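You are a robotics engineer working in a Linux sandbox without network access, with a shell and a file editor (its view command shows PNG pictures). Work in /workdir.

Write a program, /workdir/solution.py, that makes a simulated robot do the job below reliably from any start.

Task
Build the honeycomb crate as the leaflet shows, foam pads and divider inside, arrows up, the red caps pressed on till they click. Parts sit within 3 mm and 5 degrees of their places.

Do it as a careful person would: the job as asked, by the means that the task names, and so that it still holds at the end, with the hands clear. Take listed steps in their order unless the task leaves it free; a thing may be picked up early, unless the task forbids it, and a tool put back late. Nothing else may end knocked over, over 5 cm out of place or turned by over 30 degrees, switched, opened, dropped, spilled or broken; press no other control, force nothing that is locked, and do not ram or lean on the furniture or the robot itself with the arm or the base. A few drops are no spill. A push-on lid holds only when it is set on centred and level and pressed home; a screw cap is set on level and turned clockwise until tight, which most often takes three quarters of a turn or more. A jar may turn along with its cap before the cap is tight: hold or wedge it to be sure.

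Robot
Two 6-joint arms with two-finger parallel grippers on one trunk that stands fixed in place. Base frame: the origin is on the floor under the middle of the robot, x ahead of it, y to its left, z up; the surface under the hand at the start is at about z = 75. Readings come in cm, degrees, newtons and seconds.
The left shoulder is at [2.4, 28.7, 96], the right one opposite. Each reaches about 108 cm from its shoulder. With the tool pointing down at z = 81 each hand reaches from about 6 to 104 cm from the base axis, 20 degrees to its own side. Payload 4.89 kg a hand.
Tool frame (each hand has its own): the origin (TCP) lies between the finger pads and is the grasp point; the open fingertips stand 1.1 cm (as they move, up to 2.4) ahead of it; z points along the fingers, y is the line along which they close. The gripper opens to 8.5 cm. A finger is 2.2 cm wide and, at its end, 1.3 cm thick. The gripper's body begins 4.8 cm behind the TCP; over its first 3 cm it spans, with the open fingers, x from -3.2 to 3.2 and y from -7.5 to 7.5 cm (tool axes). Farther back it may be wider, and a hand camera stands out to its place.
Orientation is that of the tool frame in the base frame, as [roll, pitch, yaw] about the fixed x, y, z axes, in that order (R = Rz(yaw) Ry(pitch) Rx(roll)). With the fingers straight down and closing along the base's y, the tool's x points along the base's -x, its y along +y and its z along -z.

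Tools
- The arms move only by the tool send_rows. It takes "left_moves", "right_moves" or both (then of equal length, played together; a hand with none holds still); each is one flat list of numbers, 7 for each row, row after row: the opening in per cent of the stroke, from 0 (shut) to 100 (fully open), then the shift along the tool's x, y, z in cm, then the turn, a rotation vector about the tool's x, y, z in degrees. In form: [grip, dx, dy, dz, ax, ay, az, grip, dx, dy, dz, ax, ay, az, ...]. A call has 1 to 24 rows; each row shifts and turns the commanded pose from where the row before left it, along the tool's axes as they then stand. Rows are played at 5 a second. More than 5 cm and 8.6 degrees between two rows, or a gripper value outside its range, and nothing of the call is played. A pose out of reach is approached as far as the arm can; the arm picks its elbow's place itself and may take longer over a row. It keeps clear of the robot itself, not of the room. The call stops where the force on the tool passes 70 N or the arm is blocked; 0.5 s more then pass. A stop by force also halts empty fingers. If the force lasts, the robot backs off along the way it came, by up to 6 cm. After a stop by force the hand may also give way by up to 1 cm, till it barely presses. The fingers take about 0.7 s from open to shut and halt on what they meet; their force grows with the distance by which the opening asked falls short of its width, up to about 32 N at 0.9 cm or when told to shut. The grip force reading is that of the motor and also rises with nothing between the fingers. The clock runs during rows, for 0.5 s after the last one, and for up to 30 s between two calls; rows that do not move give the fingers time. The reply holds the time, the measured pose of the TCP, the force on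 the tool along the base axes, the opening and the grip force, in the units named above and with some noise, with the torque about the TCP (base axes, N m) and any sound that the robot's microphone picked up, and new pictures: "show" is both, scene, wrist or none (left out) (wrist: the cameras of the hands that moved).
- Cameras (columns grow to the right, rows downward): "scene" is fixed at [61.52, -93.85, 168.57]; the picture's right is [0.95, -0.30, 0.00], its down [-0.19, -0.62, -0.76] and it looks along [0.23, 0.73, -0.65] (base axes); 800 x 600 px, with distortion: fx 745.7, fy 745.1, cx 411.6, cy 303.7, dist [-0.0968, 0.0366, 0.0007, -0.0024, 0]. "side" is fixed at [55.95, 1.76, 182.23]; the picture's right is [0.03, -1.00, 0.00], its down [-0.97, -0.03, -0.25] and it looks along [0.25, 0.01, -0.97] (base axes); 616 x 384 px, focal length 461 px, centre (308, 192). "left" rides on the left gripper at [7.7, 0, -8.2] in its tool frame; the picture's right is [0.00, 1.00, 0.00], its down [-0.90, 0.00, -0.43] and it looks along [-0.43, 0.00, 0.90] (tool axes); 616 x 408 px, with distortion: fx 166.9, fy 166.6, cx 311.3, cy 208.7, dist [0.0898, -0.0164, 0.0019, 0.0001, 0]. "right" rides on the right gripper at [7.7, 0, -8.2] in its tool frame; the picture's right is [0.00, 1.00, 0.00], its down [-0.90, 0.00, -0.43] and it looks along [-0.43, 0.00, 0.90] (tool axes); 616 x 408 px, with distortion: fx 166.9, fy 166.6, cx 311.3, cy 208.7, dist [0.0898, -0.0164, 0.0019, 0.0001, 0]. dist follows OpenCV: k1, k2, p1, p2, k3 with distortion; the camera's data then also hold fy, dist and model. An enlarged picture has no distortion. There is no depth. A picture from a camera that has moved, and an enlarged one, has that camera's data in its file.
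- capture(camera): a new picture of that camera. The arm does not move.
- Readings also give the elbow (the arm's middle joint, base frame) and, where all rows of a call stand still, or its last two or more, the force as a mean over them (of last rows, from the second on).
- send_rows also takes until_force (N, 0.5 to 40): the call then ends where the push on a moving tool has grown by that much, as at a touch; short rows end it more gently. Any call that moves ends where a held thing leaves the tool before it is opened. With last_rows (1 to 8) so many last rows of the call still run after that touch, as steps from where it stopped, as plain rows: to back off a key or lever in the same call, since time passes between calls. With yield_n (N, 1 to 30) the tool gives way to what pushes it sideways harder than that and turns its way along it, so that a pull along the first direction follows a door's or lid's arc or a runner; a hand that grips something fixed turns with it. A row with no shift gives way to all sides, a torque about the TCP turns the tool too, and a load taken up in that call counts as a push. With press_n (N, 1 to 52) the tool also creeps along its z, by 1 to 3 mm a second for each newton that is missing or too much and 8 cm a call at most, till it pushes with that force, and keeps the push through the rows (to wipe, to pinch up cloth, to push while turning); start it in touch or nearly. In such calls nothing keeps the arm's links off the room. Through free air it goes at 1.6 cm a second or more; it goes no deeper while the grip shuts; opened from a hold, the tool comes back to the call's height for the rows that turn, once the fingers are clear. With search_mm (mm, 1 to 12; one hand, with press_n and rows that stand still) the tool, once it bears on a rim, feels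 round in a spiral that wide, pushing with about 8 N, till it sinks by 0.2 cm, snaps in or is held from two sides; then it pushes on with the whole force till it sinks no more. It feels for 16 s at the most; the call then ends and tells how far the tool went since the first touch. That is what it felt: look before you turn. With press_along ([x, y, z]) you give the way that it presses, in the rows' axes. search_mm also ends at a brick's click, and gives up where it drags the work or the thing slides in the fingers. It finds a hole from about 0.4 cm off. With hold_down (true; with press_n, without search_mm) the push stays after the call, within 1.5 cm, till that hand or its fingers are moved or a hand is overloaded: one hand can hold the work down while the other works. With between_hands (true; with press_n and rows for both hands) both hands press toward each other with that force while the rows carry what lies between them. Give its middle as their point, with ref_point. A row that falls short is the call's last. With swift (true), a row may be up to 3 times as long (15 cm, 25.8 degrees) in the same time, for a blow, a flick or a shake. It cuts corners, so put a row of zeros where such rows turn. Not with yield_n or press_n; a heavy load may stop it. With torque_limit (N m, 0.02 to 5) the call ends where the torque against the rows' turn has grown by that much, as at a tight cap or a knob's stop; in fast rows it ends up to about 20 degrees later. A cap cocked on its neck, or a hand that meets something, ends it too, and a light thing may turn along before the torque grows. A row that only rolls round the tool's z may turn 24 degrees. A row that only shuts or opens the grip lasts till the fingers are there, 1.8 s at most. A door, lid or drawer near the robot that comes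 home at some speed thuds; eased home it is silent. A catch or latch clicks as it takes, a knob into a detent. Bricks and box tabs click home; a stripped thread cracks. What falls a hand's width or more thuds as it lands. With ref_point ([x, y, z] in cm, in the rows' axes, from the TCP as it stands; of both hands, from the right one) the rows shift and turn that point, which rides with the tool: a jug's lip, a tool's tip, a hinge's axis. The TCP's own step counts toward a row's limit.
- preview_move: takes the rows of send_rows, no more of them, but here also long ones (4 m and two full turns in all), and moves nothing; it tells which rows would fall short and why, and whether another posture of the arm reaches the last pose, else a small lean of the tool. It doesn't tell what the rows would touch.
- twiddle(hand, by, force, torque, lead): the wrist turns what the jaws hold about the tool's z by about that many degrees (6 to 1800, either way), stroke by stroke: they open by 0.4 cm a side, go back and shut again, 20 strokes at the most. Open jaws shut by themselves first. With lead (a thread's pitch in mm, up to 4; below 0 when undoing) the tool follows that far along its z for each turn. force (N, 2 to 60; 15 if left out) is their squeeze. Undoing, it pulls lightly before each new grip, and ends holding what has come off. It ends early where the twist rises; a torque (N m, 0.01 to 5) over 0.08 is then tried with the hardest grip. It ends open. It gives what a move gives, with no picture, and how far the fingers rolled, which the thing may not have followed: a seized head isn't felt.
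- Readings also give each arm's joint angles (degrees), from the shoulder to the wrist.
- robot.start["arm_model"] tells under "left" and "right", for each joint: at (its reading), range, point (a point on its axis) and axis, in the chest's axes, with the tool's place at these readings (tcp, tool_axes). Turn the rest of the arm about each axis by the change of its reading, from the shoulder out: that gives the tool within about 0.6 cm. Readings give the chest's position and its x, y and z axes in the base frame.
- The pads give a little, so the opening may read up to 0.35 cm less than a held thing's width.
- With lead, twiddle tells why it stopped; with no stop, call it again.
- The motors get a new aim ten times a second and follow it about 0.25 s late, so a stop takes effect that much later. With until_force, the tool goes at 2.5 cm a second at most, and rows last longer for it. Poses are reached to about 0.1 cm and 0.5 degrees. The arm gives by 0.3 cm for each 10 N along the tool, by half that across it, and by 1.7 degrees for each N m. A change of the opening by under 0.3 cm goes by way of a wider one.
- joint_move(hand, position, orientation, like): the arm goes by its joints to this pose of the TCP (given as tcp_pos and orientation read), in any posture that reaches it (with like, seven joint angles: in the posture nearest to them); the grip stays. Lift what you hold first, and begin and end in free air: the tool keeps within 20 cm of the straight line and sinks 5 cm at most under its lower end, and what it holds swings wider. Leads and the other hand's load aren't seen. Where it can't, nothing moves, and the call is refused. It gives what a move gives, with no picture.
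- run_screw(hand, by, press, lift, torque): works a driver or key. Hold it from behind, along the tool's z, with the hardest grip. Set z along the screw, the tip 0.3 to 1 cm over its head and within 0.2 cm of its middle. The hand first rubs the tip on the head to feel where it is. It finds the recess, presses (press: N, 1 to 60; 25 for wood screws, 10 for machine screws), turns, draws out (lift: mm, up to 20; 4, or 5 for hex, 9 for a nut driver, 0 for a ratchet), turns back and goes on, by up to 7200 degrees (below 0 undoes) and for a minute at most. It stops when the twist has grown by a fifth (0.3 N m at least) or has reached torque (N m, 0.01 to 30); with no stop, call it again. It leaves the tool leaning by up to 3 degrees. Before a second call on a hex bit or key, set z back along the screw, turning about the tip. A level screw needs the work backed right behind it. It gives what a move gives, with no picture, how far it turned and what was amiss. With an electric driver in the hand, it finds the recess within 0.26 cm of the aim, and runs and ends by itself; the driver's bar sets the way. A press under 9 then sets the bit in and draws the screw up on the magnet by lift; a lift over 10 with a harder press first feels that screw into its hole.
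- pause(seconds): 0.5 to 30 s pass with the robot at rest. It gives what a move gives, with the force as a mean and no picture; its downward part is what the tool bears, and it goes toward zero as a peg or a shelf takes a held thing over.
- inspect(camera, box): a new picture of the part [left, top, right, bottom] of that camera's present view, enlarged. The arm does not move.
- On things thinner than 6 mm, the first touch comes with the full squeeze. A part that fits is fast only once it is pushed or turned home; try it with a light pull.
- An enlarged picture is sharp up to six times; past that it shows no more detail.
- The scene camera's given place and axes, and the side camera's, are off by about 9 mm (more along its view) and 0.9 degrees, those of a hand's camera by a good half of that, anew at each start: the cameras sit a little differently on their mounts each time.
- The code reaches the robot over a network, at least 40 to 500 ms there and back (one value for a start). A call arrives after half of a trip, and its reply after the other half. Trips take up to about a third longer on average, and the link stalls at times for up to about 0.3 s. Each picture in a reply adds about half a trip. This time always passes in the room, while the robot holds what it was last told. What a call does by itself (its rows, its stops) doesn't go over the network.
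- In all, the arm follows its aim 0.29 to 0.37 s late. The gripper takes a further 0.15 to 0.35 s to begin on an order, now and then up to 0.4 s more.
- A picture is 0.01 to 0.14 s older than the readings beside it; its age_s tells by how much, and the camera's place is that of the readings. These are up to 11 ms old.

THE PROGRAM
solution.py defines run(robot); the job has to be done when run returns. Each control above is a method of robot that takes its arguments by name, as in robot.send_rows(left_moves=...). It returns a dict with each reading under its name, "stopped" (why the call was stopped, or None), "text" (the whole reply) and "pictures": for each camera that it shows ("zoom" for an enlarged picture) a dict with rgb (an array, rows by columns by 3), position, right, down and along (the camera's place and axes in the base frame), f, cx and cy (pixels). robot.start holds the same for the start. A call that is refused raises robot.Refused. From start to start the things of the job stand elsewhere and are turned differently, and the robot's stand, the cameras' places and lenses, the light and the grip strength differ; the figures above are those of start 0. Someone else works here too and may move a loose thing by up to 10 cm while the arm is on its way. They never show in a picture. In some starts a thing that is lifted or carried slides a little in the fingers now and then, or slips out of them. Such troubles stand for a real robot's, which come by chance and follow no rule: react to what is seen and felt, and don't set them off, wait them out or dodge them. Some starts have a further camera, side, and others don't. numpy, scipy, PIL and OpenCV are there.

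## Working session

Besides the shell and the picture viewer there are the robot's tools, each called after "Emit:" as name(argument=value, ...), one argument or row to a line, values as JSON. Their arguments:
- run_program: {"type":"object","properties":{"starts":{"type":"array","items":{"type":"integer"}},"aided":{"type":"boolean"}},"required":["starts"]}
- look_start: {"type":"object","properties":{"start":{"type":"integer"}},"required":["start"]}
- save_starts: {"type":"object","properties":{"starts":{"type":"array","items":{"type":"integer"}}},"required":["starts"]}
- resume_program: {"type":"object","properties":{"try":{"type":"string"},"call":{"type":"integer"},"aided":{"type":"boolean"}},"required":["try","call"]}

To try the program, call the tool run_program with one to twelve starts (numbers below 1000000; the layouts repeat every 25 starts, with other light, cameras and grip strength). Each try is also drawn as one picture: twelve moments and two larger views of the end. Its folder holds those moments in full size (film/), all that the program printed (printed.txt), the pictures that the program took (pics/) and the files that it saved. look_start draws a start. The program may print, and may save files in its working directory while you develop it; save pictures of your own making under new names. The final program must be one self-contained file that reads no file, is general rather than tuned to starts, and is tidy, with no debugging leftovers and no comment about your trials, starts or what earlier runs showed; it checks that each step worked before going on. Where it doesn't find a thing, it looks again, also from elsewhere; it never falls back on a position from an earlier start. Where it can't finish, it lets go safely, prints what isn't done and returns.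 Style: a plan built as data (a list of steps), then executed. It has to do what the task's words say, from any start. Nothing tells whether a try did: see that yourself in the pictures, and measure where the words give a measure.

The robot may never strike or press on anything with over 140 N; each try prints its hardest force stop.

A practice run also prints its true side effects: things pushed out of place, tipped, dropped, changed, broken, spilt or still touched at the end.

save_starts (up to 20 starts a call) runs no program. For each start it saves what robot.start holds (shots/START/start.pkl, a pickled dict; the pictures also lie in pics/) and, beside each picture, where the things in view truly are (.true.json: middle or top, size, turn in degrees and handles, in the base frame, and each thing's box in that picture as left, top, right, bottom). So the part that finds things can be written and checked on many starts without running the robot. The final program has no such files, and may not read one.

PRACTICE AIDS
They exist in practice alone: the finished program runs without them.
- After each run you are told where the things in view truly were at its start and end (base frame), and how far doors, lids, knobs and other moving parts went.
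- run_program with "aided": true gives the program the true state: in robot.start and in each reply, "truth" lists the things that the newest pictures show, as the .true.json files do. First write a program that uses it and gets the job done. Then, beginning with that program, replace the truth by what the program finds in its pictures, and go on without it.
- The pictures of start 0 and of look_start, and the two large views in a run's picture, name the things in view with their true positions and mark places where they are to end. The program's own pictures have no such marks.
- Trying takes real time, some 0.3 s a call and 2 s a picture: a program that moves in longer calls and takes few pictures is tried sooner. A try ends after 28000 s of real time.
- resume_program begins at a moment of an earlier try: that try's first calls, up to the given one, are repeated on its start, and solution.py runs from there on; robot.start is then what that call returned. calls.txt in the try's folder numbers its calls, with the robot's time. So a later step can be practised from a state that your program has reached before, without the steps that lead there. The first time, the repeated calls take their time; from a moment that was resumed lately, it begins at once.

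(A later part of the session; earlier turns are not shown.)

Emit:
run_program(
  starts=[1166,2167,3168,4169,5170,6171,7172,8173,9174,10175,11176,12177],
)

```text
start 1166: the program ran to its end; ended at 1520 s after 669 calls; force stops 0; side effects: none; picture: runs/048_start1166/film.png
truly, at the start (base frame, cm): corner post middle [90.5, -16.0, 82.1], turned -90.0 degrees; corner post middle [90.5, -20.0, 82.1], turned 0.0 degrees; corner post middle [89.5, -25.0, 82.1], turned 90.0 degrees; corner post middle [89.5, -31.0, 82.1], turned 180.0 degrees; short wall middle [66.4, -24.5, 80.8], turned -90.0 degrees; short wall middle [69.7, -24.5, 80.8], turned -90.0 degrees; white divider middle [73.0, -24.5, 80.0], turned -90.0 degrees; long wall middle [76.3, -24.5, 80.8], turned -90.0 degrees; long wall middle [79.6, -24.5, 80.8], turned -90.0 degrees; foam pad middle [88.8, 32.0, 76.0], turned -83.0 degrees; foam pad middle [97.0, 31.0, 76.0], turned -90.0 degrees; crate lid middle [72.1, 34.1, 77.2], turned -90.0 degrees; corner cap middle [90.1, 12.0, 75.9], turned 20.0 degrees; corner cap middle [95.9, 5.9, 75.9], turned -19.0 degrees; corner cap middle [91.6, -0.5, 75.9], turned -2.0 degrees; corner cap middle [91.3, -6.3, 75.9], turned -15.0 degrees
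truly, at the end (base frame, cm): corner post middle [81.9, -6.1, 86.6], turned 90.0 degrees; corner post middle [68.6, -6.1, 86.6], turned 0.0 degrees; corner post middle [81.9, 13.8, 86.6], turned -180.0 degrees; corner post middle [68.6, 13.8, 86.6], turned -90.0 degrees; short wall middle [75.2, -6.6, 85.3], turned -180.0 degrees; short wall middle [75.2, 14.4, 85.3], turned 180.0 degrees; white divider middle [75.2, 3.8, 84.5], turned -90.0 degrees; long wall middle [68.1, 3.8, 85.3], turned -90.0 degrees; long wall middle [82.4, 3.9, 85.3], turned -90.0 degrees; foam pad middle [79.0, 3.9, 81.3], turned -89.0 degrees; foam pad middle [71.5, 3.8, 81.3], turned -90.0 degrees; crate lid middle [75.2, 3.8, 92.5], turned -90.0 degrees; corner cap middle [68.0, -6.6, 92.7], turned 2.0 degrees; corner cap middle [82.4, 14.4, 92.7], turned -2.0 degrees; corner cap middle [82.4, -6.6, 92.7], turned -119.0 degrees; corner cap middle [68.0, 14.4, 92.7], turned -28.0 degrees
the cap slipped out of the fingers; trying again
the cap is not where it was; trying again
the cap slipped out of the fingers; trying again
The crate is built.

start 2167: the program ran to its end; ended at 1186 s after 550 calls; force stops 0; side effects: none; picture: runs/048_start2167/film.png
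truly, at the start (base frame, cm): corner post middle [90.5, -16.0, 82.1], turned -90.0 degrees; corner post middle [90.5, -20.0, 82.1], turned 0.0 degrees; corner post middle [89.5, -25.0, 82.1], turned 90.0 degrees; corner post middle [89.5, -31.0, 82.1], turned 180.0 degrees; short wall middle [66.4, -24.5, 80.8], turned -90.0 degrees; short wall middle [69.7, -24.5, 80.8], turned -90.0 degrees; white divider middle [73.0, -24.5, 80.0], turned -90.0 degrees; long wall middle [76.3, -24.5, 80.8], turned -90.0 degrees; long wall middle [79.6, -24.5, 80.8], turned -90.0 degrees; foam pad middle [89.2, 28.9, 76.0], turned -97.0 degrees; foam pad middle [97.8, 31.8, 76.0], turned -100.0 degrees; crate lid middle [73.6, 34.3, 77.2], turned -85.0 degrees; corner cap middle [92.0, 14.1, 75.9], turned -1.0 degrees; corner cap middle [93.8, 7.5, 75.9], turned -25.0 degrees; corner cap middle [93.4, 1.6, 75.9], turned 24.0 degrees; corner cap middle [90.1, -4.8, 75.9], turned -26.0 degrees
truly, at the end (base frame, cm): corner post middle [81.7, 14.1, 86.6], turned -180.0 degrees; corner post middle [68.4, -5.8, 86.6], turned 0.0 degrees; corner post middle [81.8, -5.8, 86.6], turned 86.0 degrees; corner post middle [68.5, 14.1, 86.6], turned -90.0 degrees; short wall middle [75.0, -6.3, 85.3], turned -180.0 degrees; short wall middle [75.1, 14.7, 85.3], turned 180.0 degrees; white divider middle [75.1, 4.2, 84.5], turned -90.0 degrees; long wall middle [67.9, 4.1, 85.3], turned -90.0 degrees; long wall middle [82.4, 4.2, 85.3], turned -90.0 degrees; foam pad middle [78.8, 4.2, 81.3], turned -90.0 degrees; foam pad middle [71.3, 4.1, 81.3], turned -90.0 degrees; crate lid middle [75.2, 4.1, 92.5], turned -90.0 degrees; corner cap middle [67.9, 14.6, 92.7], turned -10.0 degrees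; corner cap middle [82.3, 14.6, 92.7], turned -41.0 degrees; corner cap middle [82.3, -6.4, 92.7], turned 3.0 degrees; corner cap middle [67.9, -6.4, 92.7], turned -25.0 degrees
The crate is built.

start 3168: the program ran to its end; ended at 1077 s after 551 calls; force stops 0; side effects: none; picture: runs/048_start3168/film.png
truly, at the start (base frame, cm): corner post middle [90.5, -16.0, 82.1], turned -90.0 degrees; corner post middle [90.5, -20.0, 82.1], turned 0.0 degrees; corner post middle [89.5, -25.0, 82.1], turned 90.0 degrees; corner post middle [89.5, -31.0, 82.1], turned 180.0 degrees; short wall middle [66.4, -24.5, 80.8], turned -90.0 degrees; short wall middle [69.7, -24.5, 80.8], turned -90.0 degrees; white divider middle [73.0, -24.5, 80.0], turned -90.0 degrees; long wall middle [76.3, -24.5, 80.8], turned -90.0 degrees; long wall middle [79.6, -24.5, 80.8], turned -90.0 degrees; foam pad middle [87.9, 28.0, 76.0], turned -77.0 degrees; foam pad middle [97.7, 28.9, 76.0], turned -86.0 degrees; crate lid middle [72.8, 34.4, 77.2], turned -91.0 degrees; corner cap middle [89.8, 16.3, 75.9], turned 3.0 degrees; corner cap middle [90.1, 10.1, 75.9], turned 25.0 degrees; corner cap middle [92.3, 0.5, 75.9], turned 0.0 degrees; corner cap middle [89.9, -5.7, 75.9], turned -16.0 degrees
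truly, at the end (base frame, cm): corner post middle [81.8, -5.9, 86.6], turned 88.0 degrees; corner post middle [68.4, -5.9, 86.6], turned 0.0 degrees; corner post middle [81.7, 14.0, 86.6], turned 178.0 degrees; corner post middle [68.5, 14.1, 86.6], turned -90.0 degrees; short wall middle [75.1, -6.4, 85.3], turned -180.0 degrees; short wall middle [75.1, 14.7, 85.3], turned -180.0 degrees; white divider middle [75.1, 4.2, 84.5], turned -90.0 degrees; long wall middle [67.9, 4.1, 85.3], turned -90.0 degrees; long wall middle [82.3, 4.1, 85.3], turned -90.0 degrees; foam pad middle [78.7, 4.1, 81.3], turned -90.0 degrees; foam pad middle [71.5, 4.1, 81.3], turned -90.0 degrees; crate lid middle [75.1, 4.1, 92.5], turned -90.0 degrees; corner cap middle [82.3, 14.6, 92.7], turned -6.0 degrees; corner cap middle [67.9, 14.6, 92.7], turned 11.0 degrees; corner cap middle [67.9, -6.4, 92.7], turned 27.0 degrees; corner cap middle [82.3, -6.4, 92.7], turned -14.0 degrees
The crate is built.

start 4169: the program ran to its end; ended at 1355 s after 564 calls; force stops 0; side effects: none; picture: runs/048_start4169/film.png
truly, at the start (base frame, cm): corner post middle [90.5, -16.0, 82.1], turned -90.0 degrees; corner post middle [90.5, -20.0, 82.1], turned 0.0 degrees; corner post middle [89.5, -25.0, 82.1], turned 90.0 degrees; corner post middle [89.5, -31.0, 82.1], turned 180.0 degrees; short wall middle [66.4, -24.5, 80.8], turned -90.0 degrees; short wall middle [69.7, -24.5, 80.8], turned -90.0 degrees; white divider middle [73.0, -24.5, 80.0], turned -90.0 degrees; long wall middle [76.3, -24.5, 80.8], turned -90.0 degrees; long wall middle [79.6, -24.5, 80.8], turned -90.0 degrees; foam pad middle [89.5, 31.0, 76.0], turned -82.0 degrees; foam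 pad middle [97.7, 31.9, 76.0], turned -89.0 degrees; crate lid middle [74.3, 35.2, 77.2], turned -92.0 degrees; corner cap middle [92.8, 16.8, 75.9], turned -39.0 degrees; corner cap middle [95.5, 11.1, 75.9], turned -13.0 degrees; corner cap middle [93.3, 5.6, 75.9], turned -3.0 degrees; corner cap middle [98.7, 5.0, 75.9], turned -6.0 degrees
truly, at the end (base frame, cm): corner post middle [81.7, 14.0, 86.6], turned 179.0 degrees; corner post middle [68.4, -5.9, 86.6], turned 0.0 degrees; corner post middle [81.7, -5.9, 86.6], turned 89.0 degrees; corner post middle [68.5, 14.1, 86.6], turned -90.0 degrees; short wall middle [75.1, -6.4, 85.3], turned -180.0 degrees; short wall middle [75.1, 14.6, 85.3], turned 0.0 degrees; white divider middle [75.1, 4.1, 84.5], turned -90.0 degrees; long wall middle [67.9, 4.1, 85.3], turned -90.0 degrees; long wall middle [82.3, 4.1, 85.3], turned -90.0 degrees; foam pad middle [78.8, 4.1, 81.3], turned -90.0 degrees; foam pad middle [71.4, 4.1, 81.3], turned -90.0 degrees; crate lid middle [75.1, 4.0, 92.5], turned -90.0 degrees; corner cap middle [67.9, 14.6, 92.7], turned -46.0 degrees; corner cap middle [67.9, -6.4, 92.7], turned 10.0 degrees; corner cap middle [82.3, 14.6, 92.7], turned -15.0 degrees; corner cap middle [82.3, -6.4, 92.7], turned 22.0 degrees
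The crate is built.

start 5170: the program ran to its end; ended at 1418 s after 626 calls; force stops 0; side effects: none; picture: runs/048_start5170/film.png
truly, at the start (base frame, cm): corner post middle [90.5, -16.0, 82.1], turned -90.0 degrees; corner post middle [90.5, -20.0, 82.1], turned 0.0 degrees; corner post middle [89.5, -25.0, 82.1], turned 90.0 degrees; corner post middle [89.5, -31.0, 82.1], turned 180.0 degrees; short wall middle [66.4, -24.5, 80.8], turned -90.0 degrees; short wall middle [69.7, -24.5, 80.8], turned -90.0 degrees; white divider middle [73.0, -24.5, 80.0], turned -90.0 degrees; long wall middle [76.3, -24.5, 80.8], turned -90.0 degrees; long wall middle [79.6, -24.5, 80.8], turned -90.0 degrees; foam pad middle [90.7, 32.6, 76.0], turned -90.0 degrees; foam pad middle [97.8, 33.4, 76.0], turned -93.0 degrees; crate lid middle [74.8, 34.5, 77.2], turned -85.0 degrees; corner cap middle [90.8, 13.3, 75.9], turned 9.0 degrees; corner cap middle [91.3, 6.2, 75.9], turned -26.0 degrees; corner cap middle [95.3, 0.5, 75.9], turned 11.0 degrees; corner cap middle [92.6, -7.9, 75.9], turned 38.0 degrees
truly, at the end (base frame, cm): corner post middle [81.7, 14.1, 86.6], turned 180.0 degrees; corner post middle [68.5, -5.9, 86.6], turned 0.0 degrees; corner post middle [81.8, -5.8, 86.6], turned 90.0 degrees; corner post middle [68.5, 14.1, 86.6], turned -90.0 degrees; short wall middle [75.1, -6.4, 85.3], turned 0.0 degrees; short wall middle [75.1, 14.6, 85.3], turned 0.0 degrees; white divider middle [75.1, 4.1, 84.5], turned -90.0 degrees; long wall middle [67.9, 4.1, 85.3], turned -90.0 degrees; long wall middle [82.3, 4.2, 85.3], turned -90.0 degrees; foam pad middle [78.9, 4.2, 81.3], turned -90.0 degrees; foam pad middle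 [71.5, 4.2, 81.3], turned -90.0 degrees; crate lid middle [75.1, 4.1, 92.5], turned -90.0 degrees; corner cap middle [82.3, 14.6, 92.7], turned 1.0 degrees; corner cap middle [67.9, 14.6, 92.7], turned -37.0 degrees; corner cap middle [67.9, -6.4, 92.7], turned 11.0 degrees; corner cap middle [82.4, -6.4, 92.7], turned -74.0 degrees
the cap slipped out of the fingers; trying again
the cap is not where it was left; trying again
the cap is not where it was; trying again
The crate is built.

start 6171: the program ran to its end; ended at 1478 s after 663 calls; force stops 0; side effects: none; picture: runs/048_start6171/film.png
truly, at the start (base frame, cm): corner post middle [90.5, -16.0, 82.1], turned -90.0 degrees; corner post middle [90.5, -20.0, 82.1], turned 0.0 degrees; corner post middle [89.5, -25.0, 82.1], turned 90.0 degrees; corner post middle [89.5, -31.0, 82.1], turned 180.0 degrees; short wall middle [66.4, -24.5, 80.8], turned -90.0 degrees; short wall middle [69.7, -24.5, 80.8], turned -90.0 degrees; white divider middle [73.0, -24.5, 80.0], turned -90.0 degrees; long wall middle [76.3, -24.5, 80.8], turned -90.0 degrees; long wall middle [79.6, -24.5, 80.8], turned -90.0 degrees; foam pad middle [89.7, 35.8, 76.0], turned -94.0 degrees; foam pad middle [98.2, 33.2, 76.0], turned -89.0 degrees; crate lid middle [75.1, 38.1, 77.2], turned -87.0 degrees; corner cap middle [92.7, 19.4, 75.9], turned -9.0 degrees; corner cap middle [92.4, 8.9, 75.9], turned 23.0 degrees; corner cap middle [92.7, 2.6, 75.9], turned -21.0 degrees; corner cap middle [91.3, -7.9, 75.9], turned 25.0 degrees
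truly, at the end (base frame, cm): corner post middle [81.9, 14.0, 86.6], turned -180.0 degrees; corner post middle [68.6, 14.0, 86.6], turned -90.0 degrees; corner post middle [68.6, -5.9, 86.6], turned 0.0 degrees; corner post middle [81.9, -5.9, 86.6], turned 88.0 degrees; short wall middle [75.2, -6.4, 85.3], turned -180.0 degrees; short wall middle [75.2, 14.6, 85.3], turned 0.0 degrees; white divider middle [75.2, 4.2, 84.5], turned -90.0 degrees; long wall middle [68.1, 4.0, 85.3], turned -90.0 degrees; long wall middle [82.4, 4.0, 85.3], turned -90.0 degrees; foam pad middle [78.9, 4.0, 81.3], turned -90.0 degrees; foam pad middle [71.5, 4.2, 81.3], turned -90.0 degrees; crate lid middle [75.2, 4.0, 92.5], turned -90.0 degrees; corner cap middle [68.0, 14.5, 92.7], turned -20.0 degrees; corner cap middle [82.4, 14.5, 92.7], turned 8.0 degrees; corner cap middle [82.5, -6.4, 92.7], turned -163.0 degrees; corner cap middle [68.1, -6.5, 92.7], turned 43.0 degrees
the cap slipped out of the fingers; trying again
the post slipped out of the fingers; trying again
the cap is not where it was left; trying again
The crate is built.

start 7172: the program ran to its end; ended at 1571 s after 675 calls; force stops 0; side effects: none; picture: runs/048_start7172/film.png
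truly, at the start (base frame, cm): corner post middle [90.5, -16.0, 82.1], turned -90.0 degrees; corner post middle [90.5, -20.0, 82.1], turned 0.0 degrees; corner post middle [89.5, -25.0, 82.1], turned 90.0 degrees; corner post middle [89.5, -31.0, 82.1], turned 180.0 degrees; short wall middle [66.4, -24.5, 80.8], turned -90.0 degrees; short wall middle [69.7, -24.5, 80.8], turned -90.0 degrees; white divider middle [73.0, -24.5, 80.0], turned -90.0 degrees; long wall middle [76.3, -24.5, 80.8], turned -90.0 degrees; long wall middle [79.6, -24.5, 80.8], turned -90.0 degrees; foam pad middle [89.5, 33.9, 76.0], turned -87.0 degrees; foam pad middle [97.0, 31.0, 76.0], turned -90.0 degrees; crate lid middle [73.8, 36.0, 77.2], turned -90.0 degrees; corner cap middle [91.0, 13.8, 75.9], turned 10.0 degrees; corner cap middle [93.6, 7.8, 75.9], turned 1.0 degrees; corner cap middle [95.7, 1.7, 75.9], turned -20.0 degrees; corner cap middle [94.2, -4.1, 75.9], turned -9.0 degrees
truly, at the end (base frame, cm): corner post middle [81.9, 14.0, 86.6], turned 180.0 degrees; corner post middle [68.6, -5.9, 86.6], turned 1.0 degrees; corner post middle [81.9, -5.8, 86.6], turned 87.0 degrees; corner post middle [68.6, 14.0, 86.6], turned -90.0 degrees; short wall middle [75.2, -6.4, 85.3], turned -179.0 degrees; short wall middle [75.2, 14.6, 85.3], turned 180.0 degrees; white divider middle [75.2, 4.1, 84.5], turned -90.0 degrees; long wall middle [82.5, 4.1, 85.3], turned -90.0 degrees; long wall middle [68.0, 4.0, 85.3], turned -90.0 degrees; foam pad middle [78.9, 4.1, 81.3], turned -90.0 degrees; foam pad middle [71.6, 4.1, 81.3], turned -89.0 degrees; crate lid middle [75.2, 4.0, 92.5], turned -90.0 degrees; corner cap middle [82.4, 14.5, 92.7], turned 5.0 degrees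; corner cap middle [68.0, 14.6, 92.7], turned -12.0 degrees; corner cap middle [68.1, -6.5, 92.7], turned 34.0 degrees; corner cap middle [82.5, -6.4, 92.7], turned 4.0 degrees
the fingers did not get hold of the long wall; trying again
the lid is not where it was; trying again
The crate is built.

start 8173: the program ran to its end; ended at 1194 s after 579 calls; force stops 0; side effects: none; picture: runs/048_start8173/film.png
truly, at the start (base frame, cm): corner post middle [90.5, -16.0, 82.1], turned -90.0 degrees; corner post middle [90.5, -20.0, 82.1], turned 0.0 degrees; corner post middle [89.5, -25.0, 82.1], turned 90.0 degrees; corner post middle [89.5, -31.0, 82.1], turned 180.0 degrees; short wall middle [66.4, -24.5, 80.8], turned -90.0 degrees; short wall middle [69.7, -24.5, 80.8], turned -90.0 degrees; white divider middle [73.0, -24.5, 80.0], turned -90.0 degrees; long wall middle [76.3, -24.5, 80.8], turned -90.0 degrees; long wall middle [79.6, -24.5, 80.8], turned -90.0 degrees; foam pad middle [86.8, 30.4, 76.0], turned -87.0 degrees; foam pad middle [95.9, 32.0, 76.0], turned -79.0 degrees; crate lid middle [73.2, 34.3, 77.2], turned -90.0 degrees; corner cap middle [89.8, 16.2, 75.9], turned -13.0 degrees; corner cap middle [91.3, 9.3, 75.9], turned 8.0 degrees; corner cap middle [91.6, 3.3, 75.9], turned -19.0 degrees; corner cap middle [97.0, -4.0, 75.9], turned -33.0 degrees
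truly, at the end (base frame, cm): corner post middle [81.8, -6.1, 86.6], turned 90.0 degrees; corner post middle [68.5, -6.0, 86.6], turned 0.0 degrees; corner post middle [81.9, 13.9, 86.6], turned 180.0 degrees; corner post middle [68.6, 13.9, 86.6], turned -90.0 degrees; short wall middle [75.2, -6.6, 85.3], turned 0.0 degrees; short wall middle [75.2, 14.4, 85.3], turned 0.0 degrees; white divider middle [75.2, 4.0, 84.5], turned -90.0 degrees; long wall middle [68.0, 4.0, 85.3], turned -90.0 degrees; long wall middle [82.4, 3.9, 85.3], turned -90.0 degrees; foam pad middle [79.0, 3.9, 81.3], turned -91.0 degrees; foam pad middle [71.6, 3.9, 81.3], turned -90.0 degrees; crate lid middle [75.2, 3.9, 92.5], turned -90.0 degrees; corner cap middle [82.4, 14.4, 92.7], turned -21.0 degrees; corner cap middle [68.1, 14.5, 92.7], turned -7.0 degrees; corner cap middle [67.9, -6.5, 92.7], turned 35.0 degrees; corner cap middle [82.3, -6.6, 92.7], turned 20.0 degrees
the cap slipped out of the fingers; trying again
the post slipped out of the fingers; trying again
The crate is built.

start 9174: the program ran to its end; ended at 1201 s after 572 calls; force stops 0; side effects: none; picture: runs/048_start9174/film.png
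truly, at the start (base frame, cm): corner post middle [90.5, -16.0, 82.1], turned -90.0 degrees; corner post middle [90.5, -20.0, 82.1], turned 0.0 degrees; corner post middle [89.5, -25.0, 82.1], turned 90.0 degrees; corner post middle [89.5, -31.0, 82.1], turned 180.0 degrees; short wall middle [66.4, -24.5, 80.8], turned -90.0 degrees; short wall middle [69.7, -24.5, 80.8], turned -90.0 degrees; white divider middle [73.0, -24.5, 80.0], turned -90.0 degrees; long wall middle [76.3, -24.5, 80.8], turned -90.0 degrees; long wall middle [79.6, -24.5, 80.8], turned -90.0 degrees; foam pad middle [89.0, 31.0, 76.0], turned -90.0 degrees; foam pad middle [97.0, 36.3, 76.0], turned -80.0 degrees; crate lid middle [75.5, 36.1, 77.2], turned -92.0 degrees; corner cap middle [91.0, 17.6, 75.9], turned -4.0 degrees; corner cap middle [96.4, 0.5, 75.9], turned 0.0 degrees; corner cap middle [91.4, 12.1, 75.9], turned -23.0 degrees; corner cap middle [91.2, -0.1, 75.9], turned 22.0 degrees
truly, at the end (base frame, cm): corner post middle [81.8, -5.8, 86.6], turned 90.0 degrees; corner post middle [68.5, -5.9, 86.6], turned 0.0 degrees; corner post middle [81.8, 14.0, 86.6], turned 180.0 degrees; corner post middle [68.5, 14.0, 86.6], turned -90.0 degrees; short wall middle [75.1, -6.4, 85.3], turned -180.0 degrees; short wall middle [75.1, 14.6, 85.3], turned 180.0 degrees; white divider middle [75.2, 4.0, 84.5], turned -90.0 degrees; long wall middle [68.0, 4.1, 85.3], turned -90.0 degrees; long wall middle [82.3, 4.1, 85.3], turned -90.0 degrees; foam pad middle [78.9, 4.0, 81.3], turned -90.0 degrees; foam pad middle [71.3, 4.1, 81.3], turned -90.0 degrees; crate lid middle [75.1, 4.1, 92.5], turned -90.0 degrees; corner cap middle [67.9, 14.6, 92.7], turned -26.0 degrees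; corner cap middle [68.0, -6.4, 92.7], turned 55.0 degrees; corner cap middle [82.3, 14.6, 92.7], turned -29.0 degrees; corner cap middle [82.3, -6.4, 92.7], turned 22.0 degrees
the lid is not where it was; trying again
The crate is built.

start 10175: the program ran to its end; ended at 1256 s after 579 calls; force stops 0; side effects: none; picture: runs/048_start10175/film.png
truly, at the start (base frame, cm): corner post middle [90.5, -16.0, 82.1], turned -90.0 degrees; corner post middle [90.5, -20.0, 82.1], turned 0.0 degrees; corner post middle [89.5, -25.0, 82.1], turned 90.0 degrees; corner post middle [89.5, -31.0, 82.1], turned 180.0 degrees; short wall middle [66.4, -24.5, 80.8], turned -90.0 degrees; short wall middle [69.7, -24.5, 80.8], turned -90.0 degrees; white divider middle [73.0, -24.5, 80.0], turned -90.0 degrees; long wall middle [76.3, -24.5, 80.8], turned -90.0 degrees; long wall middle [79.6, -24.5, 80.8], turned -90.0 degrees; foam pad middle [89.0, 31.0, 76.0], turned -90.0 degrees; foam pad middle [97.9, 31.8, 76.0], turned -91.0 degrees; crate lid middle [75.2, 37.7, 77.2], turned -89.0 degrees; corner cap middle [91.2, 17.8, 75.9], turned -25.0 degrees; corner cap middle [91.8, 8.1, 75.9], turned -12.0 degrees; corner cap middle [91.0, 1.1, 75.9], turned 27.0 degrees; corner cap middle [93.0, -4.8, 75.9], turned 6.0 degrees
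truly, at the end (base frame, cm): corner post middle [81.9, 14.0, 86.6], turned 180.0 degrees; corner post middle [68.5, -5.8, 86.6], turned 0.0 degrees; corner post middle [81.9, -5.9, 86.6], turned 87.0 degrees; corner post middle [68.6, 14.1, 86.6], turned -90.0 degrees; short wall middle [75.1, -6.4, 85.3], turned 0.0 degrees; short wall middle [75.2, 14.6, 85.3], turned 0.0 degrees; white divider middle [75.2, 4.0, 84.5], turned -90.0 degrees; long wall middle [68.0, 4.1, 85.3], turned -90.0 degrees; long wall middle [82.5, 4.1, 85.3], turned -90.0 degrees; foam pad middle [79.0, 4.1, 81.3], turned -90.0 degrees; foam pad middle [71.5, 4.1, 81.3], turned -90.0 degrees; crate lid middle [75.3, 4.0, 92.5], turned -90.0 degrees; corner cap middle [82.4, -6.4, 92.7], turned -47.0 degrees; corner cap middle [68.1, 14.6, 92.7], turned -15.0 degrees; corner cap middle [68.0, -6.4, 92.7], turned 113.0 degrees; corner cap middle [82.5, 14.5, 92.7], turned -7.0 degrees
the cap is not where it was; trying again
The crate is built.

start 11176: the program ran to its end; ended at 1273 s after 613 calls; force stops 0; side effects: none; picture: runs/048_start11176/film.png
truly, at the start (base frame, cm): corner post middle [90.5, -16.0, 82.1], turned -90.0 degrees; corner post middle [90.5, -20.0, 82.1], turned 0.0 degrees; corner post middle [89.5, -25.0, 82.1], turned 90.0 degrees; corner post middle [89.5, -31.0, 82.1], turned 180.0 degrees; short wall middle [66.4, -24.5, 80.8], turned -90.0 degrees; short wall middle [69.7, -24.5, 80.8], turned -90.0 degrees; white divider middle [73.0, -24.5, 80.0], turned -90.0 degrees; long wall middle [76.3, -24.5, 80.8], turned -90.0 degrees; long wall middle [79.6, -24.5, 80.8], turned -90.0 degrees; foam pad middle [86.3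, 30.6, 76.0], turned -86.0 degrees; foam pad middle [95.5, 36.4, 76.0], turned -96.0 degrees; crate lid middle [71.5, 33.5, 77.2], turned -92.0 degrees; corner cap middle [89.2, 17.2, 75.9], turned 23.0 degrees; corner cap middle [92.6, 7.7, 75.9], turned -3.0 degrees; corner cap middle [95.2, 0.3, 75.9], turned 7.0 degrees; corner cap middle [91.9, -7.3, 75.9], turned -17.0 degrees
truly, at the end (base frame, cm): corner post middle [81.9, 14.0, 86.6], turned 180.0 degrees; corner post middle [68.5, -5.9, 86.6], turned 0.0 degrees; corner post middle [81.8, -6.0, 86.6], turned 89.0 degrees; corner post middle [68.6, 14.0, 86.6], turned -90.0 degrees; short wall middle [75.2, -6.4, 85.3], turned 0.0 degrees; short wall middle [75.2, 14.6, 85.3], turned 0.0 degrees; white divider middle [75.2, 4.0, 84.5], turned -90.0 degrees; long wall middle [68.0, 4.1, 85.3], turned -90.0 degrees; long wall middle [82.4, 4.0, 85.3], turned 90.0 degrees; foam pad middle [78.9, 4.1, 81.3], turned -90.0 degrees; foam pad middle [71.5, 4.0, 81.3], turned -89.0 degrees; crate lid middle [75.2, 4.0, 92.5], turned -90.0 degrees; corner cap middle [82.4, 14.5, 92.7], turned 16.0 degrees; corner cap middle [68.0, 14.6, 92.7], turned -15.0 degrees; corner cap middle [82.3, -6.5, 92.7], turned 2.0 degrees; corner cap middle [67.9, -6.5, 92.7], turned -16.0 degrees
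The crate is built.

start 12177: the program ran to its end; ended at 1518 s after 663 calls; force stops 0; side effects: none; picture: runs/048_start12177/film.png
truly, at the start (base frame, cm): corner post middle [90.5, -16.0, 82.1], turned -90.0 degrees; corner post middle [90.5, -20.0, 82.1], turned 0.0 degrees; corner post middle [89.5, -25.0, 82.1], turned 90.0 degrees; corner post middle [89.5, -31.0, 82.1], turned 180.0 degrees; short wall middle [66.4, -24.5, 80.8], turned -90.0 degrees; short wall middle [69.7, -24.5, 80.8], turned -90.0 degrees; white divider middle [73.0, -24.5, 80.0], turned -90.0 degrees; long wall middle [76.3, -24.5, 80.8], turned -90.0 degrees; long wall middle [79.6, -24.5, 80.8], turned -90.0 degrees; foam pad middle [88.8, 35.3, 76.0], turned -92.0 degrees; foam pad middle [97.1, 30.4, 76.0], turned -87.0 degrees; crate lid middle [74.6, 37.6, 77.2], turned -87.0 degrees; corner cap middle [96.3, 13.4, 75.9], turned -24.0 degrees; corner cap middle [96.1, 2.3, 75.9], turned -12.0 degrees; corner cap middle [89.5, 3.1, 75.9], turned -7.0 degrees; corner cap middle [91.1, -8.4, 75.9], turned 17.0 degrees
truly, at the end (base frame, cm): corner post middle [81.8, 14.0, 86.6], turned 178.0 degrees; corner post middle [68.5, -5.9, 86.6], turned 0.0 degrees; corner post middle [81.9, -5.9, 86.6], turned 89.0 degrees; corner post middle [68.5, 14.0, 86.6], turned -90.0 degrees; short wall middle [75.1, -6.4, 85.3], turned -180.0 degrees; short wall middle [75.1, 14.6, 85.3], turned 0.0 degrees; white divider middle [75.2, 4.2, 84.5], turned -90.0 degrees; long wall middle [68.0, 4.1, 85.3], turned -90.0 degrees; long wall middle [82.3, 4.1, 85.3], turned -90.0 degrees; foam pad middle [78.9, 4.1, 81.3], turned -90.0 degrees; foam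 pad middle [71.6, 4.1, 81.3], turned -90.0 degrees; crate lid middle [75.1, 4.1, 92.5], turned -90.0 degrees; corner cap middle [67.9, 14.6, 92.7], turned -32.0 degrees; corner cap middle [67.9, -6.5, 92.7], turned 56.0 degrees; corner cap middle [82.4, -6.4, 92.7], turned 0.0 degrees; corner cap middle [82.3, 14.6, 92.7], turned 26.0 degrees
the cap slipped out of the fingers; trying again
The crate is built.
```

```bash
cd /workdir; tail -3 runs/048_start2167/calls.txt | cut -c1-250; for d in runs/04[78]_*; do echo -n "${d##*start}:$(grep -ci click $d/calls.txt) "; done; echo; grep -n "clicks" src/d_hands.py
```

```text
548 1175.5 s inspect
549 1181.9 s send_rows
550 1185.4 s send_rows
154:0 155:0 156:0 157:0 158:0 159:0 160:0 161:0 162:0 163:0 164:0 165:0 10175:0 11176:0 1166:0 12177:0 2167:0 3168:0 4169:0 5170:0 6171:0 7172:0 8173:0 9174:0 
40:        self.robot, self.readings, self.clicks = robot, robot.start, 0
46:        self.clicks += any(word in line for line in sounds for word in ('snap', 'click'))
```

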